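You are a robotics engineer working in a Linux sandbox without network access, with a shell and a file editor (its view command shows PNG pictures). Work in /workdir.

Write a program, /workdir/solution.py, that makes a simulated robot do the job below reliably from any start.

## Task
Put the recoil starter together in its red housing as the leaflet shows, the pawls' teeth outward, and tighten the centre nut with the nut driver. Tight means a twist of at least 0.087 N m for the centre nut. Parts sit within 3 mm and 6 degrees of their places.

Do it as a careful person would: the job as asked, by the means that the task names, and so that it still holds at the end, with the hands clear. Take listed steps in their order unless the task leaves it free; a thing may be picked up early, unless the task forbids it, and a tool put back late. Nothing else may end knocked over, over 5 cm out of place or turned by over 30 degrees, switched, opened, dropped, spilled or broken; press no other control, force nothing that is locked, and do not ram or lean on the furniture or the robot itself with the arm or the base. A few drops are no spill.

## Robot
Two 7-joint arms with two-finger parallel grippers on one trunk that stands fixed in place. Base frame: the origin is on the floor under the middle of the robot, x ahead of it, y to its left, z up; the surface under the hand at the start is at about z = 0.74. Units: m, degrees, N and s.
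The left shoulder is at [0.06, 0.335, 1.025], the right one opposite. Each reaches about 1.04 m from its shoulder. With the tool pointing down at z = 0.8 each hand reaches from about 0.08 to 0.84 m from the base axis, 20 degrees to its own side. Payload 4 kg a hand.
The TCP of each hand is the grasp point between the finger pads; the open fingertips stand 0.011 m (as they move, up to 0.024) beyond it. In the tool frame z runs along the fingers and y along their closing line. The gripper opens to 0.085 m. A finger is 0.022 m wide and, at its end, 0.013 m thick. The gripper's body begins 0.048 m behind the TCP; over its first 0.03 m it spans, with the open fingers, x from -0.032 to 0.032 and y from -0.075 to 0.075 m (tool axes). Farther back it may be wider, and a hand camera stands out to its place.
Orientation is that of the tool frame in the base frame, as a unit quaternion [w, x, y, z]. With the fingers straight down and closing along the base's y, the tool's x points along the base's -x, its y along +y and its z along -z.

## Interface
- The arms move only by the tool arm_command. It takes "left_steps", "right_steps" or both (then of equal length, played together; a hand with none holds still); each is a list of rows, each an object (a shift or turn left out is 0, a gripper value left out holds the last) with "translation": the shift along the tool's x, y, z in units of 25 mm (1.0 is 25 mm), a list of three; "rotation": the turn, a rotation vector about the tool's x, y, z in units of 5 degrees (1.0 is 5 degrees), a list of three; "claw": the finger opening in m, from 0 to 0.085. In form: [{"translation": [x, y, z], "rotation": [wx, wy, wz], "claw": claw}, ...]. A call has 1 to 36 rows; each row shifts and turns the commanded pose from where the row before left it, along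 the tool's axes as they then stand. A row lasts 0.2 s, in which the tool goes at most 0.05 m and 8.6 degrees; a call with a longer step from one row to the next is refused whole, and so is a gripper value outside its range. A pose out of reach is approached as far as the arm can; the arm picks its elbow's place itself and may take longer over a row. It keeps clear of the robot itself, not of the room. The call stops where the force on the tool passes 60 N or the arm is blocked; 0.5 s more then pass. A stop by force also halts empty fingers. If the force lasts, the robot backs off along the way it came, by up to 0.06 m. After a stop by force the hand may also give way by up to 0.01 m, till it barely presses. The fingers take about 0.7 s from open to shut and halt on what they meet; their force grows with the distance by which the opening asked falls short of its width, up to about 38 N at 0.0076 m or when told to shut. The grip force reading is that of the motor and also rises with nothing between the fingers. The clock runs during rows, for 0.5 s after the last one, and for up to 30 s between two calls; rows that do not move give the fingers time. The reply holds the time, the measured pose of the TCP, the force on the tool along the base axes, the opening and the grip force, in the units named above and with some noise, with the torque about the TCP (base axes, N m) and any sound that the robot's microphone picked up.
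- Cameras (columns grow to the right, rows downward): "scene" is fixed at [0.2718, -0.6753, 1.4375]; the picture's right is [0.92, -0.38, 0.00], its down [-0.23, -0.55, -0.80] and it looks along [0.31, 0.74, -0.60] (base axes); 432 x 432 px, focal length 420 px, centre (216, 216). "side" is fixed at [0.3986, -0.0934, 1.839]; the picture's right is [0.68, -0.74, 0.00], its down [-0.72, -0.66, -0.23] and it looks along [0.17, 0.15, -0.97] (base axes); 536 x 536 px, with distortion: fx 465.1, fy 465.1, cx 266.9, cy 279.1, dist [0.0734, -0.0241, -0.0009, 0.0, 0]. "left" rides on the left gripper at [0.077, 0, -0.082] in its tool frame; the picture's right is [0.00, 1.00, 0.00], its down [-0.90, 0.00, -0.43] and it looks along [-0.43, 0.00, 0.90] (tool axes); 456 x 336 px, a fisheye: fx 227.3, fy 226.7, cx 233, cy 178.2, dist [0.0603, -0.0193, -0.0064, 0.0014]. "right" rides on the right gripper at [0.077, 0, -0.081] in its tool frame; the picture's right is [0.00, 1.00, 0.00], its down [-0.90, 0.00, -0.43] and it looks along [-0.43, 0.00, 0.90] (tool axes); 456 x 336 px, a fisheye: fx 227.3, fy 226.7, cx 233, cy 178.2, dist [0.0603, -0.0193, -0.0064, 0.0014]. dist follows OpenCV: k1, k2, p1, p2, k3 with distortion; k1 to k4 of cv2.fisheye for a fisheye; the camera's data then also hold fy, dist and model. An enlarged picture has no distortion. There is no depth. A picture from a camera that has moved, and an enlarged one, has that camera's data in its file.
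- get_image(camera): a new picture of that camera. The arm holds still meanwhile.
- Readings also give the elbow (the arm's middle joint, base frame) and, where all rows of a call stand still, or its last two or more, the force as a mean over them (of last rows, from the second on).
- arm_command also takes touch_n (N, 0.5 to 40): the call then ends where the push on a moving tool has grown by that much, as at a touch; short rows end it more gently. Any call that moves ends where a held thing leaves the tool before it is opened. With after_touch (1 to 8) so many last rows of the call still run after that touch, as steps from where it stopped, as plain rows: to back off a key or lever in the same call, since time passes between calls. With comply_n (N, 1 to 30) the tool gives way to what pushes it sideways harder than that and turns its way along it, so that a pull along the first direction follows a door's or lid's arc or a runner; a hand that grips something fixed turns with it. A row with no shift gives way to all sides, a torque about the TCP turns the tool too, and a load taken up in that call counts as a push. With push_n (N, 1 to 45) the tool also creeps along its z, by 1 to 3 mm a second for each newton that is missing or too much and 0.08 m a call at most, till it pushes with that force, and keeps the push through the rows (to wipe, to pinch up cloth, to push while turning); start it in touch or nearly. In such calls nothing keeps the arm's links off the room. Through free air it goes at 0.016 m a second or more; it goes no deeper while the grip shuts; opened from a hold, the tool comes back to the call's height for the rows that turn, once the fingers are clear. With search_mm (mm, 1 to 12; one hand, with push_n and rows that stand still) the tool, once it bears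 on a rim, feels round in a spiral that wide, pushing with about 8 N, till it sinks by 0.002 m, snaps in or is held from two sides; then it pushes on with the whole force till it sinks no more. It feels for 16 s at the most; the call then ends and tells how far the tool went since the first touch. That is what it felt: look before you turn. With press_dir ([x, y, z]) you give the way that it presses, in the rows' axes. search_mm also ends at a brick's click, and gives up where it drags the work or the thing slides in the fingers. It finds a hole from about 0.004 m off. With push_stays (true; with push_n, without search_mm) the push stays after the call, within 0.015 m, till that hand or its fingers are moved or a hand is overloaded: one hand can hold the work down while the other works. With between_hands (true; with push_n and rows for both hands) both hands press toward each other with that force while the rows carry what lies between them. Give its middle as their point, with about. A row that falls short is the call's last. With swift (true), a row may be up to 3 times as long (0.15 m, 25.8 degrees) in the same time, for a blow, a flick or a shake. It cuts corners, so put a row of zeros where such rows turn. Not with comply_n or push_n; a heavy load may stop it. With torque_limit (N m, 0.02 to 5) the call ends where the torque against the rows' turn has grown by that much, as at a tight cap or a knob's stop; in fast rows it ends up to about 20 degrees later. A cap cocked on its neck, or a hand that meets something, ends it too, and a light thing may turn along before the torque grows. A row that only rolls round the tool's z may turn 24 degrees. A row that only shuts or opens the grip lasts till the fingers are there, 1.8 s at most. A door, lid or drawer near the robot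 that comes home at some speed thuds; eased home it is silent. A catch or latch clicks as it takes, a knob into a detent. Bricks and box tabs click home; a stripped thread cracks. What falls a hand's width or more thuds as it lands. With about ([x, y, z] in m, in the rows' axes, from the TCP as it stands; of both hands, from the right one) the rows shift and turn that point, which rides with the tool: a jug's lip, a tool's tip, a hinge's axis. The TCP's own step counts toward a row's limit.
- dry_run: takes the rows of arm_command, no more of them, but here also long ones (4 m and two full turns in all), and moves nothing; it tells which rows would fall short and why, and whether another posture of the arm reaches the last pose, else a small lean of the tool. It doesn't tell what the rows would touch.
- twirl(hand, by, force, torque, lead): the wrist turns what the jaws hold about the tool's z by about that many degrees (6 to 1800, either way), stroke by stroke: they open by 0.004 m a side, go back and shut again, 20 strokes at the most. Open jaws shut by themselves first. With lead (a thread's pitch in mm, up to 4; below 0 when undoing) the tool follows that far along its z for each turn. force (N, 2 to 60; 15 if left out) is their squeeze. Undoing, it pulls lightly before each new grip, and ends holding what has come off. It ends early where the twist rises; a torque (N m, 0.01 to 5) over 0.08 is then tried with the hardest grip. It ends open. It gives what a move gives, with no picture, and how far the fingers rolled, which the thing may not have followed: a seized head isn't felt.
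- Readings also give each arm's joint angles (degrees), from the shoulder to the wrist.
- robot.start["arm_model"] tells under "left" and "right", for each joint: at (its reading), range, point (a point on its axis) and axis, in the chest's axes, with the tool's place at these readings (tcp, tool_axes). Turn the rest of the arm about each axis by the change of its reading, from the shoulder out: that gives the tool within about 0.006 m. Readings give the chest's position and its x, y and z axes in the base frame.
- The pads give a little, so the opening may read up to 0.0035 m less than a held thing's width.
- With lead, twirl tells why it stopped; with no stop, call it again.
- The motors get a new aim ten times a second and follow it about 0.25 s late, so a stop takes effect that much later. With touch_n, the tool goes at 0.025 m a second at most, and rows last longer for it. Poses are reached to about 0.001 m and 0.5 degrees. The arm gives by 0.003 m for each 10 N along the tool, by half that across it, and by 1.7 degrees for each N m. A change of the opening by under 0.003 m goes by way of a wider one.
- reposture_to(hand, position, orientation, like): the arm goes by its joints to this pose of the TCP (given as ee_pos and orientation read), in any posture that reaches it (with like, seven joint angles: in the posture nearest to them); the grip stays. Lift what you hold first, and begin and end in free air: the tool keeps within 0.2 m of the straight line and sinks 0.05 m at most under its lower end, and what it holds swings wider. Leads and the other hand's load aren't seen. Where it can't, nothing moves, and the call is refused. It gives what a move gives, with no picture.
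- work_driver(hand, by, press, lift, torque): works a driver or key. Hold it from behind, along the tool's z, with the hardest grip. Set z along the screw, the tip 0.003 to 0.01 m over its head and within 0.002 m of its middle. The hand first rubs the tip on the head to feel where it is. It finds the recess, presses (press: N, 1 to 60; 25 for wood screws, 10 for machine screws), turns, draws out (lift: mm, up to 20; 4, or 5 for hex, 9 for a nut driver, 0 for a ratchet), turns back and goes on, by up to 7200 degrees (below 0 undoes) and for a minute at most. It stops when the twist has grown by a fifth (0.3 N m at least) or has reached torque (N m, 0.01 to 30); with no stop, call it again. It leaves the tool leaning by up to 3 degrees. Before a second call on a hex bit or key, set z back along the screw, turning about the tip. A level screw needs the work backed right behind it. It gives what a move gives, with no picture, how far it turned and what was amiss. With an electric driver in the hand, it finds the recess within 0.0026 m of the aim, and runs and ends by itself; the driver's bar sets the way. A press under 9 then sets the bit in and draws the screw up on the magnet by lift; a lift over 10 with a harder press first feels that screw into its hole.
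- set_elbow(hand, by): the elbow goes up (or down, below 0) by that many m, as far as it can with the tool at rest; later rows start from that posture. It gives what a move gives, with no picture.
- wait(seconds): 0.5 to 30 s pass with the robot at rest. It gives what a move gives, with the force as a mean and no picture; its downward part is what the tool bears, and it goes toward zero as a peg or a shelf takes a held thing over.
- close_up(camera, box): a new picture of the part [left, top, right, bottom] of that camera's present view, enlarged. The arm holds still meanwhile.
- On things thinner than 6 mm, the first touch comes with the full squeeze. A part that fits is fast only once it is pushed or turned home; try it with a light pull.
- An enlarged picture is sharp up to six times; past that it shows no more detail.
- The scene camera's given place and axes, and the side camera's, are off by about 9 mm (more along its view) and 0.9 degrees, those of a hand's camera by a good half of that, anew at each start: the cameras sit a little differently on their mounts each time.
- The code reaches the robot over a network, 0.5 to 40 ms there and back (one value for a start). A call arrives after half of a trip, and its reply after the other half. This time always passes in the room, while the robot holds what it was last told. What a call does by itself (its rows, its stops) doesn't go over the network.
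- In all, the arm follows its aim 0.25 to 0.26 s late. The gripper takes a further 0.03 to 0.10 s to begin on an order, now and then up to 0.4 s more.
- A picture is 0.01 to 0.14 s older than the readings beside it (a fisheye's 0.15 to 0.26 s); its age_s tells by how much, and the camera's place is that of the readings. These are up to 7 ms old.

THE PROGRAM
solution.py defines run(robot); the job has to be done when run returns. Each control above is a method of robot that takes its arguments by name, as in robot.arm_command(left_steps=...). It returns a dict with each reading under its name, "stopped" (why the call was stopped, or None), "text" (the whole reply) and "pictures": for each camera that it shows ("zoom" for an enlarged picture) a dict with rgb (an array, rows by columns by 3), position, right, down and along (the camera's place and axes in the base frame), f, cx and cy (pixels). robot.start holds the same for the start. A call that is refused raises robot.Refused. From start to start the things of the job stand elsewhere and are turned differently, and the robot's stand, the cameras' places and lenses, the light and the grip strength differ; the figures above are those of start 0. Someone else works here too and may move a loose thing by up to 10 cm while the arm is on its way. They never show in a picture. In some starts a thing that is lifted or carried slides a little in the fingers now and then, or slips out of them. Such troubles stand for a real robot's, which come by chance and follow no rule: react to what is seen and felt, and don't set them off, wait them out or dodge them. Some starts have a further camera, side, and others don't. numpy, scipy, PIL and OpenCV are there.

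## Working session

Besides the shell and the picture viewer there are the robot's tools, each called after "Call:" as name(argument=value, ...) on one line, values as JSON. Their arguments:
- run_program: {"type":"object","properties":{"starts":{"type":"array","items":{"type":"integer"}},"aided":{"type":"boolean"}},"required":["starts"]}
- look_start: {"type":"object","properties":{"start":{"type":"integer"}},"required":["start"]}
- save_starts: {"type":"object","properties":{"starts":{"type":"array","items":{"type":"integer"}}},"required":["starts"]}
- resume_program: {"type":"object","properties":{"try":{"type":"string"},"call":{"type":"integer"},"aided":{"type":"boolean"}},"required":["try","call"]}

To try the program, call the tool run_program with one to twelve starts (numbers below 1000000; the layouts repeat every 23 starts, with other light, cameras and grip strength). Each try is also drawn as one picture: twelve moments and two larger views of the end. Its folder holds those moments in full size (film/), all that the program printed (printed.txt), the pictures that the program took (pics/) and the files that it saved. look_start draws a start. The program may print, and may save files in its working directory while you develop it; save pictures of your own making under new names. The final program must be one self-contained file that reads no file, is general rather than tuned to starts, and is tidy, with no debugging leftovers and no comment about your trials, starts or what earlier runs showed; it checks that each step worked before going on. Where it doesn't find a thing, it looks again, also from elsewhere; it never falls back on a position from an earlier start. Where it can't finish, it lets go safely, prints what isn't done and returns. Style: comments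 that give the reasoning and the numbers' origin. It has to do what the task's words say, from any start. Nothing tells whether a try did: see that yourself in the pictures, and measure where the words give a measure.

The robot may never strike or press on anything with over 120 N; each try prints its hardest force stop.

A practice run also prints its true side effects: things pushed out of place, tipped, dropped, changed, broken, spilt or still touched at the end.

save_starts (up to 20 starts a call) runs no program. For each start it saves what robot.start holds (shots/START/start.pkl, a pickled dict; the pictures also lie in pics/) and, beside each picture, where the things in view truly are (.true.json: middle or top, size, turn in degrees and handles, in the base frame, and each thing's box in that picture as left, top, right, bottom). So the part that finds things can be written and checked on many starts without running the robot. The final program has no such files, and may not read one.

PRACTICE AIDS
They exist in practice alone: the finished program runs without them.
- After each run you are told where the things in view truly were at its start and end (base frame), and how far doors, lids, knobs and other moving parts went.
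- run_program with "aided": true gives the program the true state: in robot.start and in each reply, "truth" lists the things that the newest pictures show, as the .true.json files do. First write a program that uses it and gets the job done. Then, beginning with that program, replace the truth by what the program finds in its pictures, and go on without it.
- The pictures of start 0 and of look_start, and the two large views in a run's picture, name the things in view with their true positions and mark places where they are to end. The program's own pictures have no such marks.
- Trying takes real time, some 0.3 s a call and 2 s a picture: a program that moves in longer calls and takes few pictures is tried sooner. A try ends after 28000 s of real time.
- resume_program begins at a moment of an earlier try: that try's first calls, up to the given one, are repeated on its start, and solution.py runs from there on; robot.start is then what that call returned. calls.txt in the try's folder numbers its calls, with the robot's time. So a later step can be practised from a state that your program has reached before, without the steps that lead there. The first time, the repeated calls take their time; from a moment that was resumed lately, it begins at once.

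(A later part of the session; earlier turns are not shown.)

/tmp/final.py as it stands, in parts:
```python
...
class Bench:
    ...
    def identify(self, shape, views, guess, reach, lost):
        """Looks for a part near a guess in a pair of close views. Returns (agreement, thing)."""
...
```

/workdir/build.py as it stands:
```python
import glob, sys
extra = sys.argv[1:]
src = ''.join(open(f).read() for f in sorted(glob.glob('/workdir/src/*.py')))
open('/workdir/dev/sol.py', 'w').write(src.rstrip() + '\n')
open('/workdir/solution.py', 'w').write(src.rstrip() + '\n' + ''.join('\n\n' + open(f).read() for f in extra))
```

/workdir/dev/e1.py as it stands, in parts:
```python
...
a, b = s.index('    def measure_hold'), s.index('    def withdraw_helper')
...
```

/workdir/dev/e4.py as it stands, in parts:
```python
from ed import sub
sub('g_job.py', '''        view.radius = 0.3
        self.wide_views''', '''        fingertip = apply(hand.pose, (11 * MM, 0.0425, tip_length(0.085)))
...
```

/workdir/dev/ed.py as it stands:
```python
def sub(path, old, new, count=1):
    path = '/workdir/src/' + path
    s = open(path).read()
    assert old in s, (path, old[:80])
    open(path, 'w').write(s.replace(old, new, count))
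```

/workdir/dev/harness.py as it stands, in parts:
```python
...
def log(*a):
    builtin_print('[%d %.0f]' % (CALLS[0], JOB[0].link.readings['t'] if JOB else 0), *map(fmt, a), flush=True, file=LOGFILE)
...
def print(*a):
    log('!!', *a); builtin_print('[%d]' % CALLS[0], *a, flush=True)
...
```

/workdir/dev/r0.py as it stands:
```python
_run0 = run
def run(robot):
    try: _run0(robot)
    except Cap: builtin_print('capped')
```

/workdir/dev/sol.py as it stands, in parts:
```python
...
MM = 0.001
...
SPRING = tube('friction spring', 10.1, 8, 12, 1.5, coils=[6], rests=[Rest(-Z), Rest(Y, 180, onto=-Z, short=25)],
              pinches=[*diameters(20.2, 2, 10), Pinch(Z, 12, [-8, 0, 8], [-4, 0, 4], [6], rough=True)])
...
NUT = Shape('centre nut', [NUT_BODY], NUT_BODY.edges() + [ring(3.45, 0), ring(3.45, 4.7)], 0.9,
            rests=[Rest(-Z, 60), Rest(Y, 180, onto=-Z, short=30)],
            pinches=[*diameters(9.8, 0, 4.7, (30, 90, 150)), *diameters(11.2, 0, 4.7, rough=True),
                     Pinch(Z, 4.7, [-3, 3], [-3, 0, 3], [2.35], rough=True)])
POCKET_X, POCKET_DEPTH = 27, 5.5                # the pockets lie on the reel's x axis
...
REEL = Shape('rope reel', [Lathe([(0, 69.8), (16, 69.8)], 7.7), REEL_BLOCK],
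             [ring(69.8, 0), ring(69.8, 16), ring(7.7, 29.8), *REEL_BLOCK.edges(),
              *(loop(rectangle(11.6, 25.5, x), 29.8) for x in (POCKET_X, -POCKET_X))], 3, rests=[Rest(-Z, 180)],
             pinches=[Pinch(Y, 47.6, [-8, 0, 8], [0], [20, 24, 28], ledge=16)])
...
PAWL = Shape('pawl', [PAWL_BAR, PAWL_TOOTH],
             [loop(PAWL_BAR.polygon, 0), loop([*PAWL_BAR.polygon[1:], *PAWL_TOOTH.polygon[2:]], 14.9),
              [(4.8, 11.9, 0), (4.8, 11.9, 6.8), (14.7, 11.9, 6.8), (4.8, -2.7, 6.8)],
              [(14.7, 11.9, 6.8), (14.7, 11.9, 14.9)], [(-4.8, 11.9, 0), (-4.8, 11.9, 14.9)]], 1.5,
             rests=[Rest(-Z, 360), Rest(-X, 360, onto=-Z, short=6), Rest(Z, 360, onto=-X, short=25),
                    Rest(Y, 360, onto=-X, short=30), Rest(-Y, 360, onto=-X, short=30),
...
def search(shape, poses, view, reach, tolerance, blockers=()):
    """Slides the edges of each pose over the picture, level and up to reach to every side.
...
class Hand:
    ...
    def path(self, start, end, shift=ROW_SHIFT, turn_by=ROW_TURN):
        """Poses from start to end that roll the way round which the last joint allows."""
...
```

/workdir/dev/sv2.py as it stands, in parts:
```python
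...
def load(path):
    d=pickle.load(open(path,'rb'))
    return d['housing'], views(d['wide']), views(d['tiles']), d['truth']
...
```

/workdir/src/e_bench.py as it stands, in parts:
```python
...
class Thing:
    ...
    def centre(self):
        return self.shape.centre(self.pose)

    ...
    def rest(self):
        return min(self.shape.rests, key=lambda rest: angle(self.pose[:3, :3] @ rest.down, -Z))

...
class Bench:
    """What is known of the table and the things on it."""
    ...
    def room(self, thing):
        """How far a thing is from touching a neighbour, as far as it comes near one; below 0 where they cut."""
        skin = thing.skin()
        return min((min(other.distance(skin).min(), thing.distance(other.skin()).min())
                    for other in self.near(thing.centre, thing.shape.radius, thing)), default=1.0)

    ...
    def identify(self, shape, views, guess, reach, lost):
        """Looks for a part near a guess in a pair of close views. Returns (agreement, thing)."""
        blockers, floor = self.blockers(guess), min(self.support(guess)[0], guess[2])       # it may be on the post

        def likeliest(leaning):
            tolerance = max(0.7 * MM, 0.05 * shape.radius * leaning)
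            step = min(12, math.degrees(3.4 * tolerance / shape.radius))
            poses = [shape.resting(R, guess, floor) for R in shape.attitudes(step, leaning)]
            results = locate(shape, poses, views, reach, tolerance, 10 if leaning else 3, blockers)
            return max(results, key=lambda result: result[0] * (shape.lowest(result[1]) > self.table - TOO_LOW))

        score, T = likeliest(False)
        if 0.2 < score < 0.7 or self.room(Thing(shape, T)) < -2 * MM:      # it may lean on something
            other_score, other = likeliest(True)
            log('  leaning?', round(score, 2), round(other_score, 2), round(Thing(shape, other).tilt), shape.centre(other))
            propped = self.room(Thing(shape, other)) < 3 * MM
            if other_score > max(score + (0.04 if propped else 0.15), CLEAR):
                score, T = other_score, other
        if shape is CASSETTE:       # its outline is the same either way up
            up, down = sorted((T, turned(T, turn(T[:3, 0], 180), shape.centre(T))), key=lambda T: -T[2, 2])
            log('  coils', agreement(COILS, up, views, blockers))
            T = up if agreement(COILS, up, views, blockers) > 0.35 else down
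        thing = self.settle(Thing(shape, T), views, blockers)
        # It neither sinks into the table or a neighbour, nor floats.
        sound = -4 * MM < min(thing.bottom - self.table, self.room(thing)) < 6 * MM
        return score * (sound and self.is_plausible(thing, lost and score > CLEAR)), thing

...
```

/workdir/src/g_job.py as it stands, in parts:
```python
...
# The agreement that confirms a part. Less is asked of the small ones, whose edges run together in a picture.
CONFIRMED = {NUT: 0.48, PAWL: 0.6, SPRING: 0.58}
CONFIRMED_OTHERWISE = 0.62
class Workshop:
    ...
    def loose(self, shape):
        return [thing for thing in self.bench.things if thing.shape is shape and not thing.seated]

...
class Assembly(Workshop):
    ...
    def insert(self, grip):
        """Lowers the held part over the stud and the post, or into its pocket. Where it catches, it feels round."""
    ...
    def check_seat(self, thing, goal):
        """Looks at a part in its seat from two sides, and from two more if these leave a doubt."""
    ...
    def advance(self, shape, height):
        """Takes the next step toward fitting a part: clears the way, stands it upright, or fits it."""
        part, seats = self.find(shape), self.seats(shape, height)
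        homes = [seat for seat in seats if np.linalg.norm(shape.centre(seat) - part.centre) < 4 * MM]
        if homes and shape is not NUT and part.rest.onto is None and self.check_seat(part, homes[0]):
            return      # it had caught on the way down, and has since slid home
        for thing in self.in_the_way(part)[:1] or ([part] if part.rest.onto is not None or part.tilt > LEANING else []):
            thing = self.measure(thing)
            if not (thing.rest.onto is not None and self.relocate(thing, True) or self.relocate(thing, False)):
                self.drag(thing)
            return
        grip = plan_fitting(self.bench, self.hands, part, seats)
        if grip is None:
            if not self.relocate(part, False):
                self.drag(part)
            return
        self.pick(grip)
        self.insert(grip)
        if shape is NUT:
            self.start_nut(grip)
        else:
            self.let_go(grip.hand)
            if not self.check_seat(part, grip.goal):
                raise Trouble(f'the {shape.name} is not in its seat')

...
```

```bash
cd /workdir; sed -n 1,400p src/h_driver.py
```

```text
# ---------------------------------------------------------------------------------------------- the driver

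# A driver that lies on the table cannot be taken from behind, as the wrist would be in the table. It is taken
# from the side instead, by the waist of its handle, where it neither rolls nor creeps out of the pads. The hand
# then swings round the post with it, which the wrist allows from 90 to 14 degrees off the line from the shoulder.
# Merely to move the driver it may be taken by the shaft, near its centre of mass, where the fingers need less room.
NECK, SHAFT = 139.5 * MM, 105 * MM      # places along the driver
WIDTH_AT = {NECK: 28 * MM, SHAFT: 7 * MM}
WORKING = (NECK, 25)                    # a place to grip, and the hand's slant toward the handle's end
CARRYING = [*((SHAFT, slant) for slant in range(-40, 25, 8)), *((NECK, slant) for slant in range(-35, 36, 10))]
NECK_BITE = 11 * MM         # the fingertips pass the driver's axis by no more than the table allows when it lies flat
SWING = (90, 14)
SNUG_DEPTH = 7.5 * MM       # from the stud's top down to the finger-tight nut's underside
HOOK_LEAN, HOOK_OFFSET = 6, 1.3 * MM        # the stud leaves the socket 2.2 mm to each side
ENGAGED = 2.3 * MM          # half the nut's height; a socket that leans on the nut is at most 1.4 mm below its top
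FINAL_TWIST = 0.22      # N m: the 0.087 asked for, plus what side forces on the socket add to the wrist's reading


def lift_path(hand, tool):
    """From where the driver lies up to a height at which it can swing upright, and back to stay in reach."""
    return [shifted(tool, up * Z - back * hand.outward(tool[:3, 3])) for up, back in ((0.04, 0.004), (0.24, 0.12))]


def can_lift(hand, tool):
    return all(hand.reaches(T) for T in (tool, *lift_path(hand, tool)))


def on_driver(place, slant, lean, bite):
    """The tool's pose in the driver's frame, at some place along it and with the fingertips passing its axis by bite."""
    return frame(turn(Z, lean) @ turn(Y, slant + 90), place * Z) @ frame(p=(bite - tip_length(WIDTH_AT[place])) * Z)


def plan_driver(bench, hands, driver, ways, goals):
    """The firmest of some ways to grip the driver, with the first goal at which it can lay it down; or None.

    The hand may have to lean round the driver to reach it, and the lower finger then meets the table sooner."""
    options = []
    for hand, (place, slant), lean, spare in itertools.product(hands, ways, range(-32, 33, 2), (0, 3 * MM)):
        width, play = WIDTH_AT[place], 6 * MM if place == NECK else 4 * MM
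        tool = driver.pose @ on_driver(place, slant, lean, 0)
        pads = apply(tool, box_corners(gripper_boxes(width, 4 * MM)[[0, 1, 4, 5]]))
        bite = min((driver.bottom + 0.8 * MM - pads[:, 2].min()) / tool[2, 2], NECK_BITE) - spare
        hold = inv(on_driver(place, slant, lean, bite))
        if bite > (5 if ways == [WORKING] else 2.5) * MM and can_lift(hand, driver.pose @ inv(hold)):
            merit = bite - 0.15 * width - 0.02 * MM * abs(lean)     # the thick neck leaves the pads' ends sooner
            options.append((merit, Grip(hand, driver, width, driver.pose @ inv(hold), hold, 0, play)))

    def has_room(grip, pose):
        tool = pose @ inv(grip.hold)
        return can_lift(grip.hand, tool) and bench.is_clear(tool, gripper_boxes(grip.width, grip.play), 2 * MM, driver)

    for _, grip in sorted(options, key=lambda option: -option[0]):
        if has_room(grip, driver.pose):     # at the goal, a touch of the table only ends the move
            grip.goal = next((goal for goal in goals if has_room(grip, shifted(goal, 3 * MM * Z))), None)
            if grip.goal is not None:
                return grip
    return None


def stations(bench, hands, driver):
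    """Free places on the table from where one of the hands can take the driver squarely, the nearest first."""
    edges = cKDTree(np.vstack([thing.skin() for thing in bench.things if thing is not driver])[:, :2])
    post, places = bench.on_post(0), []
    for turning in range(-160, 181, 20):
        lying = lying_driver(driver.centre, heading(driver.pose[:3, 2]) + turning, bench.table)
        for shift in itertools.product(np.arange(-0.4, 0.11, 0.02), np.arange(-0.4, 0.41, 0.02), [0]):
            pose = shifted(lying, shift)
            axis = apply(pose, np.outer(np.linspace(0, DRIVER.height, 12), Z))
            x, y, _ = (axis - post).T
            if (0.05 - TABLE_FRONT < x.min() and x.max() < 0.25 and np.abs(y).max() < TABLE_SIDE - 0.1
                    and edges.query(axis[:, :2])[0].min() > 45 * MM
                    and edges.query(apply(pose, NECK * Z)[:2])[0] > 75 * MM       # the knuckles stand out by 53 mm
                    and any(can_lift(hand, pose @ on_driver(*WORKING, 0, -5 * MM)) for hand in hands)):
                places.append((np.linalg.norm(shift) + 2 * MM * abs(turning), pose))
    places.sort(key=lambda place: place[0])
    return [pose for _, pose in places[:400] if bench.support(DRIVER.centre(pose), driver)[1] is None]


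class Tightening(Assembly):
    """Tightening the nut with the driver."""

    tight = False
    driver_home = None

    def helper(self, grip):
        return next(hand for hand in self.hands if hand is not grip.hand)

    def swing_range(self, hand, hold):
        """The driver's yaws at the start and at the end of a stroke, as far as the arm reaches with 1 cm to spare."""
        stud = self.bench.on_post(STUD_TOP)
        ahead = heading(hand.outward(stud)) - heading(hold[2])
        yaws = [ahead + hand.sign * a for a in range(SWING[1], SWING[0] + 1, 2)]
        yaws = [yaw for yaw in yaws if np.linalg.norm(hand.arm(level(stud, yaw) @ inv(hold))) < ARM_REACH - 0.01]
        return max(yaws, default=ahead), min(yaws, default=ahead)

    def workers(self):
        """The hands that can swing the driver on by more than one of the nut's flats, or else the one that does best."""
        hold = inv(on_driver(*WORKING, 0, NECK_BITE))
        sweeps = [np.ptp(self.swing_range(hand, hold)) for hand in self.hands]
        return [hand for hand, sweep in zip(self.hands, sweeps) if sweep >= min(65, max(sweeps))]

    def upright(self, grip, height):
        """The tool's pose that holds the driver upright, so many millimetres over the stud."""
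        yaw = np.mean(self.swing_range(grip.hand, grip.hold))
        return level(self.bench.on_post(STUD_TOP + height), yaw) @ inv(grip.hold)

    def lift_driver(self, grip):
        self.pick(grip)
        if self.driver_home is None:
            self.driver_home = grip.hand.pose @ grip.hold
        grip.hand.move(lift_path(grip.hand, grip.hand.aim)[0], shift=10 * MM)

    def stand_driver(self, grip):
        """Swings the lifted driver upright over the stud, and has the other hand look on from its side."""
        hand, helper = grip.hand, self.helper(grip)
        high = lift_path(hand, grip.tool)[1]
        hand.move(high, self.upright(grip, 42), self.upright(grip, 16))
        # The helper lies level and points at the driver, so that its camera has all of it in view.
        inward = -helper.sign * Y
        lookout = frame(np.c_[Z, np.cross(inward, Z), inward], self.bench.on_post(STUD_TOP + 82) - 0.15 * inward)
        helper.move(shifted(lookout, 0.05 * Z - 0.1 * inward), lookout, opening=0.085)

    def sight(self, grip, yaw):
        """Measures the socket anew, as the driver rocks in the fingers with every stroke, and the nut with it.

        Seen in the same pictures, the two are placed without the cameras' errors. Returns the pose of the nut's top."""
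        hands, stud = [grip.hand, self.helper(grip)], self.bench.on_post(STUD_TOP)
        # Straight under the socket, the nut would be cut off by the edge of the hand's own picture.
        beside = level(stud, yaw) @ frame(p=np.array([-14, -hands[1].sign * 13, 6]) * MM)
        grip.hand.move(beside @ inv(grip.hold), still=STILL_ROWS)
        expected = grip.hand.pose @ grip.hold
        fingers = [(Fingers(hand.opening), hand.pose) for hand in hands]
        whole = [hand.look(DRIVER.centre(expected), DRIVER.radius + 20 * MM) for hand in hands]
        swings = sorted(itertools.product(range(-25, 26, 5), range(-15, 16, 5)), key=np.linalg.norm)
        starts = [expected @ turned(np.eye(4), turn(X, a) @ turn(Y, b), NECK * Z) for a, b in swings]
        score, driver = best_fit(DRIVER, starts, whole, 0.55, [3 * MM] * 3 + [3, 3, 0.01], 5 * MM, fingers)
        log('whole', round(score, 2), rotvec((inv(expected) @ driver)[:3, :3]))
        if score > 0.4:
            grip.hold = inv(grip.hand.pose) @ driver
        if score < 0.4 or abs(grip.hold[1, 2]) > 0.12 or angle(driver[:3, 2], Z) > 6:
            raise Trouble('the nut driver has swung in the fingers')
        close = [hand.look((SOCKET.centre(driver) + stud) / 2, 32 * MM) for hand in hands]
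        driver = fit(SOCKET, driver, close, [2 * MM] * 3 + [0.1, 0.1, 0.01], 2 * MM)
        socket = [(SOCKET, driver)]
        starts = [level(stud - SNUG_DEPTH * Z, a) for a in range(0, 60, 15)]
        score, nut = best_fit(NUT, starts, close, 1, [2 * MM] * 3 + [0.03, 0.03, 10], 2 * MM, socket)
        log('sight', round(agreement(DRIVER, driver, whole, fingers), 2), [round(agreement(SOCKET, driver, [v]), 2) for v in close],
            [round(agreement(NUT, nut, [v], socket), 2) for v in close], 'tip', (inv(expected) @ driver)[:3, 3] * 1e3,
            'nut', (nut[:3, 3] - stud) * 1e3, round(heading(nut[:3, 0]) % 60),
            'neck', apply(inv(grip.hand.pose) @ driver, NECK * Z) * 1e3, grip.hand.opening, keep(driver, nut, close))
        if min(score, agreement(SOCKET, driver, close)) < 0.25:
            raise Trouble('the cameras do not show the socket and the nut')
        grip.hold = inv(grip.hand.pose) @ driver
        return shifted(nut, NUT.height * Z)

    def engage(self, grip, top):
        """Sets the socket on the nut, whose top has a pose. Tells whether it went on.

        Set down squarely, the socket would have to be right to 0.2 mm. So it leans, and one side of its rim dips past
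        a corner of the nut. It is drawn back till that side hooks the corner, and is turned till it drops on."""
        hand = grip.hand
        first, last = self.swing_range(hand, grip.hold)
        # The socket's corners lie within 20 degrees of the driver's x axis, so it starts that far short of the nut's.
        first -= max(0, (first - heading(top[:3, 0]) + 8) % 60 - 28)
        corner = turn(Z, first + 50 + wrap(heading(top[:3, 0]) - first + 10, 60)) @ X
        trace = []

        def tool(yaw, lean, offset, height):
            R = turn(np.cross(Z, corner), lean) @ turn(Z, yaw)
            return frame(R, top[:3, 3] + offset * corner + height * Z) @ inv(grip.hold)

        def tip():
            return (hand.pose @ grip.hold)[:3, 3] - top[:3, 3]

        def rub(start, end, rows):
            poses = [tool(*state, tip()[2]) for state in np.linspace(start, end, rows + 1)[1:]]
            stopped = hand.follow(poses, push_n=2.5, press_dir=(-grip.hold[:3, 2]).tolist())
            trace.append((round(end[0]), (np.r_[tip() @ corner, tip() @ np.cross(Z, corner), tip()[2]] * 1e3).round(1)))
            if stopped:
                raise Trouble(f'the {hand.side} hand {stopped}')
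            return end

        state = (first, HOOK_LEAN, HOOK_OFFSET)
        hand.move(tool(*state, 9 * MM))
        for height, touch in ((4.5 * MM, None), (1.5 * MM, 3), (-2 * MM, 3)):
            if hand.nudge(HOOK_OFFSET * corner + height * Z - tip(), touch):
                break
        state = rub(state, state, 3)
        on_top = tip()[2]
        for yaw in [first - 2, *np.arange(first - 10, last, -8)]:
            if tip()[2] < -ENGAGED:
                break
            if tip()[2] > min(on_top + 0.9 * MM, 1.5 * MM):     # it is on the stud, or has ridden over the corner
                log('  lost', *(f'{a}:{t}' for a, t in trace))
                return False
            state = rub(state, (yaw, HOOK_LEAN, -0.85 * HOOK_OFFSET), 6)
        rub(state, (state[0] - 3, 0, 0), 5)
        log('  hook', *(f'{a}:{t}' for a, t in trace))
        return tip()[2] < -ENGAGED

    def swing_driver(self, grip, tip, end, **options):
        """Turns the driver about its tip to the yaw end. Returns why it stopped early, or None."""
        start = grip.hand.pose @ grip.hold
        yaws = np.linspace(heading(start[:3, 0]), end, 2 + int(abs(heading(start[:3, 0]) - end) / 7.5))
        error = inv(level(tip, yaws[0])) @ start        # what is left of the lean is taken out in the first rows
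        poses = [level(tip, yaw) @ blend(error, np.eye(4), min(1.0, k / 3)) for k, yaw in enumerate(yaws)]
        stopped = grip.hand.follow([pose @ inv(grip.hold) for pose in poses[1:]], **options)
        log('stroke', round(yaws[0]), round(heading((grip.hand.pose @ grip.hold)[:3, 0])), round(end), stopped and stopped[:50], grip.hand.force,
            self.link.readings[grip.hand.side + '_moment'])
        if stopped and 'torque grew' not in stopped:
            raise Trouble(f'the {grip.hand.side} hand {stopped}')
        return stopped

    def stroke(self, grip, top, end):
        """Turns the engaged driver clockwise to the yaw end. Tells whether the twist stopped it first."""
        hand = grip.hand
        driver = hand.pose @ grip.hold
        # The rim is kept off the washer, which would drag the reel round.
        tip = np.array([*top[:2], min(driver[2, 3] + MM, top[2] - 3.3 * MM)])
        hand.move(level(tip, heading(driver[:3, 0])) @ inv(grip.hold), shift=MM)
        for _ in range(2):      # one stop may be a catch; a tight nut stops it again after it has been eased
            stopped = self.swing_driver(grip, tip, end, torque_limit=FINAL_TWIST)
            hand.move(level(tip, heading((hand.pose @ grip.hold)[:3, 0]) + 4) @ inv(grip.hold))
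            if not stopped:
                return False
        return True

    def work_nut(self, grip):
        """Sets the driver on the nut and turns it, again and again till the nut is tight."""
        hand = grip.hand
        first, last = self.swing_range(hand, grip.hold)
        for _ in range(10):     # it takes three or four strokes; after many misses a fresh grip does better
            top = self.sight(grip, first - 20)
            engaged = self.engage(grip, top)
            self.tight = engaged and self.stroke(grip, top[:3, 3], last)
            hand.nudge((top[2, 3] + 9 * MM - (hand.pose @ grip.hold)[2, 3]) * Z)
            log('try', engaged, self.tight, truth_of(self, 'centre nut', 'steel', 'plate', 'reel'))
            if self.tight:
                return

    def withdraw_helper(self, helper):
        if angle(helper.pose[:3, 2], -Z) > 45:
            helper.move(shifted(helper.aim, 0.05 * Z + 0.1 * helper.sign * Y), self.parking(helper))

    def return_driver(self, grip):
        """Lays the driver down at its goal. It goes there low over the table, as far as the arm reaches."""
        hand = grip.hand
        self.withdraw_helper(self.helper(grip))
        low, high = lift_path(hand, grip.goal @ inv(grip.hold))
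        if angle((hand.pose @ grip.hold)[:3, 2], Z) < 45:
            hand.move(shifted(hand.aim, 30 * MM * Z), self.upright(grip, 42), high)
        elif all(map(hand.reaches, way := self.low_way(hand, low))):
            hand.move(*way)
        else:
            rise = max(0.0, high[2, 3] - 0.1 - hand.aim[2, 3])
            hand.move(shifted(hand.aim, rise * Z - 0.04 * hand.outward(hand.aim[:3, 3])), high)
        hand.move(low)
        self.lower(grip, -4 * MM, touch=3)
        self.let_go(hand)

    def carry_driver(self, driver, goals):
        """Takes the driver to the first of some goals that a hand can manage. Tells whether there was one."""
        grip = plan_driver(self.bench, self.hands, driver, CARRYING, goals)
        if grip is None:
            return False
        log('carry', grip.hand.side, DRIVER.centre(grip.goal), heading(grip.goal[:3, 2]), grip.width, apply(grip.hold, (SHAFT if grip.width < .02 else NECK) * Z) * 1e3, grip.hold[:3, 2], heading(grip.hold[2]))
        self.lift_driver(grip)
        self.return_driver(grip)
        return True

    def bring_to_hand(self, driver, hands):
        """Lays a driver that lies too far off, or has fallen badly, where one of some hands can take it well."""
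        if not self.carry_driver(driver, stations(self.bench, hands, driver)):
            self.drag(driver)

    def tighten(self):
        if self.tight:
            return True
        driver, workers = self.find(DRIVER), self.workers()
        home = driver.pose if self.driver_home is None else self.driver_home
        grip = plan_driver(self.bench, workers, driver, [WORKING], [home, *stations(self.bench, workers, driver)])
        if grip is None:
            self.bring_to_hand(driver, workers)
            return False
        log('work', grip.hand.side, apply(grip.hold, NECK * Z) * 1e3, heading(grip.hold[2]), self.swing_range(grip.hand, grip.hold), DRIVER.centre(grip.goal))
        self.lift_driver(grip)
        self.stand_driver(grip)
        self.work_nut(grip)
        self.return_driver(grip)
        return self.tight

    def tidy_driver(self):
        """Tells whether the driver lies where it lay, to half of what is allowed. If not, it is carried there."""
        driver, home = self.find(DRIVER), self.driver_home
        log('driver off', flat_distance(driver.centre, DRIVER.centre(home)), angle(driver.pose[:3, 2], home[:3, 2]))
        if flat_distance(driver.centre, DRIVER.centre(home)) < 0.025 and angle(driver.pose[:3, 2], home[:3, 2]) < 15:
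            return True
        if not self.carry_driver(driver, [home]):
            self.bring_to_hand(driver, self.hands)
        return False


# ------------------------------------------------------------------------------------------- the whole job

class Job(Tightening):
    def get_ready(self):
        for hand in self.hands:
            hand.unwind(self.parking(hand))
        self.calibrate()
        return True

    def steps(self):
        """What is to be done, in order: a name, and a function that works on it and tells when it is done."""
        yield 'finding the housing', self.get_ready
        yield 'finding the parts', self.take_stock
        for i, (shape, height) in enumerate(STACK):
            count = STACK[:i + 1].count((shape, height))
            yield f'fitting the {shape.name}', functools.partial(self.fit_part, shape, height, count)
        yield 'running the nut down', self.run_nut_down
        # The driver's strokes drag the reel on by 3 to 7 degrees.
        yield 'setting the reel ahead', functools.partial(self.true_up_reel, 4, 1.5)
        yield 'tightening the nut', self.tighten
        yield 'putting the driver back', self.tidy_driver
        # 32 mm from the post and with 1.6 mm of play, the pawls are within 3 mm if the reel is within 2.5 degrees.
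        yield 'lining the reel up', functools.partial(self.true_up_reel, 0, 2.5)

    def recover(self):
        """After a failed step: empties the hands and lifts them, so that the step can begin afresh."""
        for hand in self.hands:
            hand.aim = hand.pose
        for hand in list(self.hands):
            grip = hand.grip
            if hand.astray and not (grip and grip.thing.shape is DRIVER):
                self.straighten(hand)
            if grip is None:
                self.withdraw_helper(hand)
                hand.move(self.raised(hand, hand.aim))
            elif not grip.holds():
                self.note_loss(grip)
            elif grip.thing.shape is DRIVER:
                self.return_driver(grip)
            else:
                self.put_aside(grip)

    def persevere(self, step):
        """Works on a step till it is done. Trouble that goes on may come from things having been moved unseen."""
        troubles = 0        # in a row
        for _ in range(20):
            try:
                if troubles:
                    self.recover()
                if troubles and troubles % 3 == 0 and self.bench:
                    self.take_stock()
                if step():
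                    return
                troubles = 0
            except Trouble as trouble:
                print(f'Trying again, as {trouble}.')
                troubles += 1
            except (ValueError, LookupError, cv2.error) as error:
                log(traceback.format_exc())
                print(f'Trying again, as a picture or a plan could not be worked out ({error}).')
                troubles += 1
        raise GiveUp('it failed again and again')

    def withdraw(self):
        """Leaves both hands empty and clear of the work, as far as that can be done safely."""
        for _ in range(3):
            try:
                self.recover()
                for hand in self.hands:
                    self.park(hand)
                return
            except (Trouble, GiveUp) as trouble:
                print(f'The hands are not yet clear, as {trouble}.')


def run(robot):
    job = Job(robot)
    steps = list(job.steps())
    try:
        while steps:
            job.persevere(steps[0][1])
            steps.pop(0)
            checkpoint(job, len(steps))
        print('The starter is assembled and its nut is tight.')
    except GiveUp as reason:
        print(f'Gave up, as {reason}. Not done: {", ".join(name for name, _ in steps)}.')
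    job.withdraw()
```

```bash
cd /workdir; cat > /tmp/sc.py <<'E'
import glob,re,ast
import numpy as np
tr=[];fa=[]
for f in sorted(glob.glob('runs/*/log.txt')):
    if int(f.split('/')[1][:3])<40: continue
    for l in open(f):
        m=re.search(r'inspect pawl ([\d.]+) (\[.*?\]) (\d+) (\d+) (\[.*\])',l)
        if m:
            s=float(m[1]);p=np.array(ast.literal_eval(m[2]))
            try: t=ast.literal_eval(m[5])
            except Exception: continue
            if not t: continue
            d=min(np.linalg.norm(p-np.array(a[0])) for a in t)
            (tr if d<.008 else fa).append((s,f.split('/')[1],m[3],m[4]))
print(len(tr),sorted(x for x in tr if x[0]>0)[:22])
print(len(fa),sorted(fa)[::-1][:16])
E
python3 /tmp/sc.py
```

```text
167 [(0.64, '052_start0', '0', '0'), (0.65, '052_start24', '0', '0'), (0.71, '049_start6', '0', '0'), (0.71, '066_start50', '5', '0'), (0.73, '054_start14', '0', '0'), (0.74, '054_start14', '0', '0'), (0.75, '054_start14', '0', '0'), (0.75, '066_start50', '3', '0'), (0.76, '048_start1', '0', '0'), (0.76, '048_start6', '0', '0'), (0.76, '054_start14', '0', '0'), (0.78, '048_start6', '0', '0'), (0.78, '048_start6', '0', '0'), (0.78, '048_start6', '0', '0'), (0.78, '068_start50', '5', '0'), (0.78, '068_start50', '5', '0'), (0.78, '068_start76', '0', '0'), (0.79, '042_start23', '0', '0'), (0.79, '048_start6', '0', '0'), (0.79, '050_start1', '0', '0'), (0.79, '050_start1', '0', '0'), (0.79, '052_start0', '0', '0')]
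131 [(0.62, '068_start76', '5', '0'), (0.61, '068_start50', '1', '26'), (0.59, '068_start76', '5', '25'), (0.59, '048_start1', '5', '21'), (0.56, '068_start76', '5', '25'), (0.52, '068_start76', '5', '1'), (0.52, '048_start5', '5', '2'), (0.52, '048_start5', '1', '1'), (0.51, '048_start5', '5', '3'), (0.5, '048_start5', '1', '1'), (0.49, '068_start50', '5', '2'), (0.49, '068_start50', '1', '1'), (0.48, '048_start5', '5', '1'), (0.47, '054_start14', '6', '6'), (0.47, '048_start5', '5', '0'), (0.47, '048_start5', '1', '5')]
```

```bash
cd /workdir; cat > /tmp/e1.py <<'E'
import sys; sys.path.insert(0,'dev')
from ed import sub
sub('g_job.py',"PAWL: 0.6, SPRING","PAWL: 0.63, SPRING")
sub('e_bench.py',"""        # It neither sinks into the table or a neighbour, nor floats.
        sound = -4 * MM < min(thing.bottom - self.table, self.room(thing)) < 6 * MM
""","""        # It neither sinks into the table or a neighbour, nor floats. The reel's shape leaves out the pawls' pockets.
        support = self.support(thing.centre)[1]
        pocket = POCKET_DEPTH * MM if shape is PAWL and support and support.shape is REEL else 0
        sound = -4 * MM - pocket < min(thing.bottom - self.table, self.room(thing)) < 6 * MM
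""")
sub('g_job.py',"""        homes = [seat for seat in seats if np.linalg.norm(shape.centre(seat) - part.centre) < 4 * MM]
        if homes and shape is not NUT and part.rest.onto is None and self.check_seat(part, homes[0]):
            return      # it had caught on the way down, and has since slid home
""","""        for thing in self.loose(shape):
            homes = [seat for seat in seats if np.linalg.norm(shape.centre(seat) - thing.centre) < 7 * MM]
            if homes and shape is not NUT and thing.rest.onto is None and self.check_seat(thing, homes[0]):
                return      # it had caught on the way down, and has since slid home
""")
E
python3 /tmp/e1.py; python3 build.py dev/harness.py dev/r0.py; cat dev/sv2.py | head -30
cat > /tmp/t.py <<'E'
import sys; sys.path.insert(0,'/workdir/dev')
from sv2 import *
sol.log=lambda *a: None
SH={v.name:v for v in list(globals().values()) if isinstance(v,Shape)}
for f in ['runs/068_start76/look_397.pkl','runs/068_start76/look_441.pkl','runs/068_start50/look_320.pkl','runs/068_start50/look_364.pkl']:
    k=pickle.load(open(f,'rb')); B=Bench(k['things'][0][1])
    for n,T,m,s in k['things'][1:]:
        t=Thing(SH[n],T); t.seated=s; B.things.append(t)
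    views=[unplain(v) if 'unplain' in globals() else v for v in k['views']]
    print(type(views[0]))
    break
E
python3 /tmp/t.py; grep -n "def plain" -A8 dev/harness.py
```

```text
import sys, pickle, time; sys.path.insert(0,'/workdir/dev')
from sol import *
import sol; sol.log=lambda *a: print(*a)
np.set_printoptions(suppress=True, precision=3, linewidth=200)
TRUE = {HOLDER: 'holder', REEL: 'reel', PLATE: 'plate', CASSETTE: 'cassette', BLUE_WASHER: 'blue', STEEL_WASHER: 'steel', PAWL: 'pawl', SPRING: 'friction', NUT: 'centre nut', DRIVER: 'driver', LEAFLET: 'leaflet'}
def views(ds):
    out=[]
    for d in ds:
        v=View.__new__(View); v.__dict__.update(d); v.fields={}; out.append(v)
    return out
def load(path):
    d=pickle.load(open(path,'rb'))
    return d['housing'], views(d['wide']), views(d['tiles']), d['truth']
def evaluate(path):
    H, wide, tiles, truth = load(path)
    bench=Bench(H); t0=time.process_time(); out=[]
    bench.add_leaflet(wide)
    tl=[t for t in truth if 'leaflet' in t['name']][0]
    if bench.things[-1].shape is LEAFLET:
        T=bench.things[-1].pose; c=apply(T,[.1485,0,0])
        out.append('leaf(%.0f,%.0f;%.0f)'%(*((c-tl['centre'])[:2]*1e3), wrap(heading(T[:3,0])-tl['yaw']-90,180)))
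    else: out.append('LEAFLET MISSING')
    for shape in (HOLDER, REEL, PLATE, CASSETTE, DRIVER, BLUE_WASHER, STEEL_WASHER, PAWL, PAWL, SPRING, NUT):
        t1=time.process_time()
        tr=[t for t in truth if TRUE[shape] in t['name']]
        found=bench.sightings(shape, wide if shape.radius>.025 else tiles, 12, False)
        rank=None
        for i,th in enumerate(found):
            d=min(flat_distance(th.centre,t['centre']) for t in tr) if tr else 9
            if d<(.012 if shape.radius<.1 else .03): rank=i; break
<class 'dict'>
72:def plain(v): return {k: x for k, x in v.__dict__.items() if k not in ('fields', 'tints')}
73-_look = Hand.look
74-TRUTHS = {}
75-def _look2(self, *a):
76-    v = _look(self, *a); v.side, v.tool, v.opening = self.side, self.pose, self.opening
77-    for t in LAST.get('truth', []):
78-        if not any(flat_distance(t['centre'], u['centre']) < .01 for u in TRUTHS.setdefault(t['name'], [])): TRUTHS[t['name']].append(t)
79-    return v
80-Hand.look = _look2
```

```bash
cd /workdir; cat > /tmp/t.py <<'E'
import sys; sys.path.insert(0,'/workdir/dev')
from sv2 import *
sol.log=lambda *a: None
SH={v.name:v for v in list(globals().values()) if isinstance(v,Shape)}
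for f in ['runs/068_start76/look_397.pkl','runs/068_start76/look_441.pkl','runs/068_start50/look_320.pkl','runs/068_start50/look_364.pkl']:
    k=pickle.load(open(f,'rb')); B=Bench(k['things'][0][1])
    for n,T,m,s in k['things'][1:]:
        t=Thing(SH[n],T); t.seated=s; B.things.append(t)
    s,t=B.identify(SH[k['shape']],views(k['views']),k['guess'],k['reach'],k['lost'])
    print(f,k['shape'],round(s,2),t.centre,t.tilt,[x['centre'] for x in k['truth']])
E
python3 /tmp/t.py; python3 final.py; cp solution.py final_v3.py; rm -rf src_bak_10; cp -r src src_bak_10; wc solution.py
```

```text
runs/068_start76/look_397.pkl pawl 0.88 [0.556 0.119 0.806] 1.8493490449392682 [[0.556, 0.119, 0.805], [0.456, 0.23, 0.759]]
runs/068_start76/look_441.pkl pawl 0.88 [0.556 0.119 0.806] 1.9271264592510944 [[0.556, 0.119, 0.805], [0.456, 0.23, 0.759]]
runs/068_start50/look_320.pkl pawl 0.76 [0.555 0.181 0.804] 2.157449721470193 [[0.786, -0.053, 0.744], [0.554, 0.181, 0.805]]
runs/068_start50/look_364.pkl pawl 0.76 [0.554 0.181 0.804] 1.6545904678889647 [[0.786, -0.053, 0.744], [0.554, 0.181, 0.805]]
unbound: set()
unused: set()
attributes set only: set()
long lines: [] lines 2331
  2331  15947 122212 solution.py
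```

Call:
run_program(starts=[99,83,95,103])

```text
start 99: the program ran to its end; ended at 970 s after 475 calls; force stops 0; side effects: none; picture: runs/069_start99/film.png
truly, at the start (base frame, m): spring cassette middle [0.701, 0.479, 0.746], turned -6.0 degrees; blue thrust washer middle [0.579, -0.039, 0.766], turned -92.0 degrees; rope reel middle [0.544, 0.432, 0.755], turned 143.0 degrees; orange pawl middle [0.739, -0.219, 0.747], turned -64.0 degrees; orange pawl middle [0.456, 0.23, 0.759], turned -171.0 degrees; friction spring middle [0.615, 0.144, 0.762], turned -58.0 degrees; guide plate middle [0.714, -0.181, 0.746], turned -14.0 degrees; steel washer middle [0.577, -0.099, 0.765], turned -92.0 degrees; starter parts holder middle [0.527, -0.097, 0.752], turned -92.0 degrees
truly, at the end (base frame, m): spring cassette middle [0.555, 0.15, 0.762], turned -44.0 degrees; blue thrust washer middle [0.554, 0.151, 0.77], turned -71.0 degrees; rope reel middle [0.554, 0.149, 0.788], turned 90.0 degrees; orange pawl middle [0.554, 0.117, 0.805], turned -91.0 degrees; orange pawl middle [0.555, 0.181, 0.805], turned 90.0 degrees; friction spring middle [0.554, 0.15, 0.808], turned 7.0 degrees; guide plate middle [0.554, 0.15, 0.82], turned 4.0 degrees; steel washer middle [0.555, 0.15, 0.827], turned -32.0 degrees; centre nut middle [0.555, 0.15, 0.83], turned 101.0 degrees
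The starter is assembled and its nut is tight.

start 83: the program ran to its end; ended at 1454 s after 716 calls; force stops 0; side effects: none; picture: runs/069_start83/film.png
truly, at the start (base frame, m): spring cassette middle [0.666, 0.162, 0.746], turned -105.0 degrees; blue thrust washer middle [0.714, -0.295, 0.766], turned -94.0 degrees; rope reel middle [0.75, 0.304, 0.755], turned -102.0 degrees; orange pawl middle [0.519, -0.395, 0.747], turned 74.0 degrees; orange pawl middle [0.599, -0.395, 0.763], turned 65.0 degrees; friction spring middle [0.66, -0.443, 0.762], turned -67.0 degrees; guide plate middle [0.841, -0.385, 0.746], turned -61.0 degrees; steel washer middle [0.71, -0.355, 0.765], turned -94.0 degrees; starter parts holder middle [0.661, -0.352, 0.752], turned -94.0 degrees
truly, at the end (base frame, m): spring cassette middle [0.654, -0.05, 0.762], turned -125.0 degrees; blue thrust washer middle [0.655, -0.051, 0.77], turned -73.0 degrees; rope reel middle [0.655, -0.049, 0.788], turned -92.0 degrees; orange pawl middle [0.656, -0.017, 0.805], turned 87.0 degrees; orange pawl middle [0.654, -0.081, 0.805], turned -92.0 degrees; friction spring middle [0.655, -0.049, 0.808], turned -70.0 degrees; guide plate middle [0.655, -0.049, 0.82], turned -49.0 degrees; steel washer middle [0.655, -0.049, 0.827], turned -83.0 degrees; centre nut middle [0.655, -0.05, 0.831], turned -142.0 degrees; starter parts holder middle [0.661, -0.352, 0.752], turned -94.0 degrees
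Trying again, as the cameras do not show the socket and the nut.
Trying again, as the cameras do not show the socket and the nut.
Trying again, as the cameras do not show the socket and the nut.
Trying again, as the cameras do not show the socket and the nut.
Trying again, as the cameras do not show the socket and the nut.
The starter is assembled and its nut is tight.

start 95: the program ran to its end; ended at 1472 s after 684 calls; force stops 0; side effects: none; picture: runs/069_start95/film.png
truly, at the start (base frame, m): spring cassette middle [0.829, 0.249, 0.746], turned 29.0 degrees; blue thrust washer middle [0.63, -0.24, 0.766], turned -110.0 degrees; rope reel middle [0.543, 0.356, 0.755], turned -128.0 degrees; orange pawl middle [0.653, 0.075, 0.759], turned -80.0 degrees; orange pawl middle [0.425, -0.066, 0.747], turned 161.0 degrees; friction spring middle [0.535, -0.063, 0.762], turned -161.0 degrees; guide plate middle [0.746, -0.29, 0.746], turned -112.0 degrees; steel washer middle [0.609, -0.296, 0.765], turned -110.0 degrees; starter parts holder middle [0.562, -0.279, 0.752], turned -110.0 degrees; nut driver middle [0.712, 0.078, 0.755], turned -95.0 degrees
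truly, at the end (base frame, m): spring cassette middle [0.554, -0.001, 0.762], turned 3.0 degrees; blue thrust washer middle [0.554, -0.001, 0.77], turned -94.0 degrees; rope reel middle [0.555, 0.0, 0.788], turned -91.0 degrees; orange pawl middle [0.555, 0.032, 0.805], turned 89.0 degrees; orange pawl middle [0.554, -0.031, 0.805], turned -91.0 degrees; friction spring middle [0.555, -0.001, 0.808], turned -76.0 degrees; guide plate middle [0.555, -0.001, 0.82], turned -100.0 degrees; steel washer middle [0.554, 0.0, 0.827], turned -93.0 degrees; centre nut middle [0.555, 0.0, 0.83], turned 106.0 degrees; starter parts holder middle [0.562, -0.279, 0.752], turned -110.0 degrees
Trying again, as the left hand stopped in row 8 (left hand): the held thing left the tool; the commanded pose is now the measured one.
Trying again, as the spring cassette was not where it was thought to be.
Trying again, as the right hand stopped in row 12 (right hand): the held thing left the tool; the commanded pose is now the measured one.
Trying again, as the blue washer was not where it was thought to be.
Trying again, as the left hand stopped in row 12 (left hand): the held thing left the tool; the commanded pose is now the measured one.
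Trying again, as the rope reel was not where it was thought to be.
The starter is assembled and its nut is tight.

start 103: the program ran to its end; ended at 963 s after 477 calls; force stops 0; side effects: none; picture: runs/069_start103/film.png
truly, at the start (base frame, m): spring cassette middle [0.672, 0.289, 0.746], turned 29.0 degrees; blue thrust washer middle [0.561, -0.108, 0.766], turned -72.0 degrees; rope reel middle [0.655, 0.447, 0.755], turned 114.0 degrees; orange pawl middle [0.404, -0.176, 0.747], turned -7.0 degrees; orange pawl middle [0.734, -0.143, 0.747], turned 153.0 degrees; friction spring middle [0.642, -0.267, 0.746], turned 53.0 degrees; guide plate middle [0.718, -0.085, 0.746], turned -38.0 degrees; steel washer middle [0.58, -0.164, 0.765], turned -72.0 degrees; centre nut middle [0.43, -0.007, 0.742], turned 162.0 degrees; starter parts holder middle [0.533, -0.18, 0.752], turned -72.0 degrees
truly, at the end (base frame, m): spring cassette middle [0.555, 0.1, 0.762], turned 11.0 degrees; blue thrust washer middle [0.555, 0.101, 0.77], turned -53.0 degrees; rope reel middle [0.555, 0.099, 0.788], turned 90.0 degrees; orange pawl middle [0.555, 0.067, 0.805], turned -90.0 degrees; orange pawl middle [0.555, 0.131, 0.805], turned 90.0 degrees; friction spring middle [0.556, 0.101, 0.808], turned 47.0 degrees; guide plate middle [0.556, 0.099, 0.82], turned -21.0 degrees; steel washer middle [0.555, 0.1, 0.827], turned -66.0 degrees; centre nut middle [0.555, 0.1, 0.83], turned -79.0 degrees
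The starter is assembled and its nut is tight.
```

View /workdir/runs/069_start83/film.png

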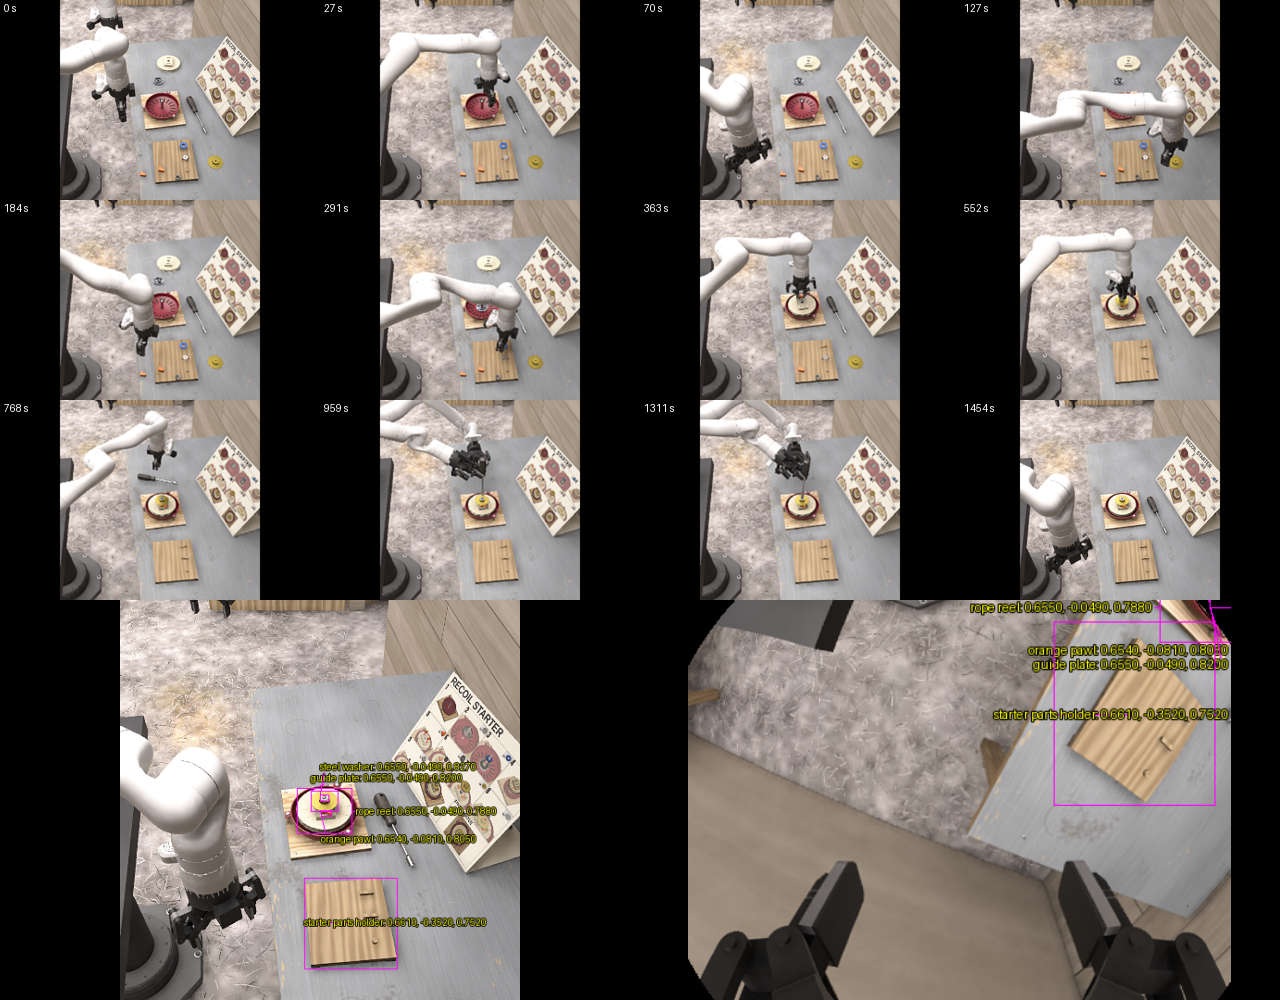

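```bash
cd /workdir; ls runs/069_start83; ls runs/069_start83/pics | wc -l; ls runs/069_start83/pics | tail -60 | grep png | tr '\n' ' '; tail -130 runs/069_start83/calls.txt | cut -c1-170
```

```text
calls.txt
film
film.png
pics
printed.txt
solution.py
410
612_zoom.png 623_zoom.png 625_zoom.png 628_zoom.png 637_zoom.png 638_zoom.png 639_zoom.png 640_zoom.png 651_zoom.png 653_zoom.png 656_zoom.png 665_zoom.png 666_zoom.png 667_zoom.png 668_zoom.png 687_zoom.png 688_zoom.png 689_zoom.png 690_zoom.png 709_zoom.png 710_zoom.png 711_zoom.png 712_zoom.png 736_zoom.png 738_zoom.png 741_zoom.png 755_zoom.png 757_zoom.png 759_zoom.png 761_zoom.png 587 1218.0 s arm_command
588 1225.6 s arm_command
589 1230.4 s arm_command
590 1232.6 s arm_command
591 1232.6 s close_up
592 1232.6 s close_up
593 1232.9 s close_up
594 1232.9 s close_up
595 1238.0 s arm_command
596 1245.5 s arm_command
597 1248.0 s arm_command
598 1251.9 s arm_command
599 1252.8 s arm_command
600 1253.9 s arm_command
601 1254.6 s arm_command
602 1260.2 s arm_command
603 1263.5 s arm_command
604 1263.5 s close_up
605 1265.6 s arm_command
606 1265.6 s close_up
607 1272.5 s arm_command
608 1278.1 s arm_command
609 1278.1 s close_up
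610 1279.1 s arm_command
611 1281.8 s arm_command
612 1282.8 s arm_command
613 1283.8 s arm_command
614 1285.3 s arm_command
615 1293.0 s arm_command
616 1297.8 s arm_command
617 1300.0 s arm_command
618 1300.0 s close_up
619 1300.0 s close_up
620 1300.3 s close_up
621 1300.3 s close_up
622 1302.6 s arm_command
623 1303.5 s arm_command
624 1304.2 s arm_command
625 1305.0 s arm_command
626 1306.1 s arm_command
627 1307.8 s arm_command
628 1309.5 s arm_command
629 1311.2 s arm_command
630 1313.0 s arm_command
631 1314.8 s arm_command
632 1316.5 s arm_command
633 1318.0 s arm_command
634 1318.9 s arm_command
635 1319.6 s arm_command
636 1320.6 s arm_command
637 1321.9 s arm_command
638 1325.7 s arm_command
639 1325.7 s close_up
640 1325.7 s close_up
641 1326.0 s close_up
642 1326.0 s close_up
643 1327.3 s arm_command
644 1328.3 s arm_command
645 1329.1 s arm_command
646 1330.2 s arm_command
647 1331.3 s arm_command
648 1333.0 s arm_command
649 1334.8 s arm_command
650 1336.5 s arm_command
651 1338.2 s arm_command
652 1339.9 s arm_command
653 1341.6 s arm_command
654 1343.6 s arm_command
655 1345.1 s arm_command
656 1346.0 s arm_command
657 1346.7 s arm_command
658 1347.6 s arm_command
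659 1349.0 s arm_command
660 1352.7 s arm_command
661 1352.7 s close_up
662 1352.7 s close_up
663 1353.0 s close_up
664 1353.0 s close_up
665 1354.9 s arm_command
666 1356.6 s arm_command
667 1357.5 s arm_command
668 1358.7 s arm_command
669 1359.8 s arm_command
670 1361.5 s arm_command
671 1363.2 s arm_command
672 1364.8 s arm_command
673 1365.5 s arm_command
674 1366.4 s arm_command
675 1367.3 s arm_command
676 1368.5 s arm_command
677 1369.5 s arm_command
678 1370.9 s arm_command
679 1375.8 s arm_command
680 1383.8 s arm_command
681 1385.5 s arm_command
682 1388.5 s arm_command
683 1389.5 s arm_command
684 1390.6 s arm_command
685 1395.4 s arm_command
686 1398.7 s arm_command
687 1398.7 s close_up
688 1400.8 s arm_command
689 1400.8 s close_up
690 1407.6 s arm_command
691 1413.1 s arm_command
692 1413.1 s close_up
693 1413.9 s arm_command
694 1416.4 s arm_command
695 1417.4 s arm_command
696 1418.1 s arm_command
697 1419.0 s arm_command
698 1420.5 s arm_command
699 1423.7 s arm_command
700 1424.4 s arm_command
701 1427.4 s arm_command
702 1428.3 s arm_command
703 1429.4 s arm_command
704 1437.1 s arm_command
705 1438.1 s arm_command
706 1438.1 s close_up
707 1440.2 s arm_command
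708 1440.2 s close_up
709 1445.6 s arm_command
710 1445.6 s close_up
711 1447.5 s arm_command
712 1447.5 s close_up
713 1449.7 s arm_command
714 1450.5 s arm_command
715 1453.5 s arm_command
716 1454.2 s arm_command
```

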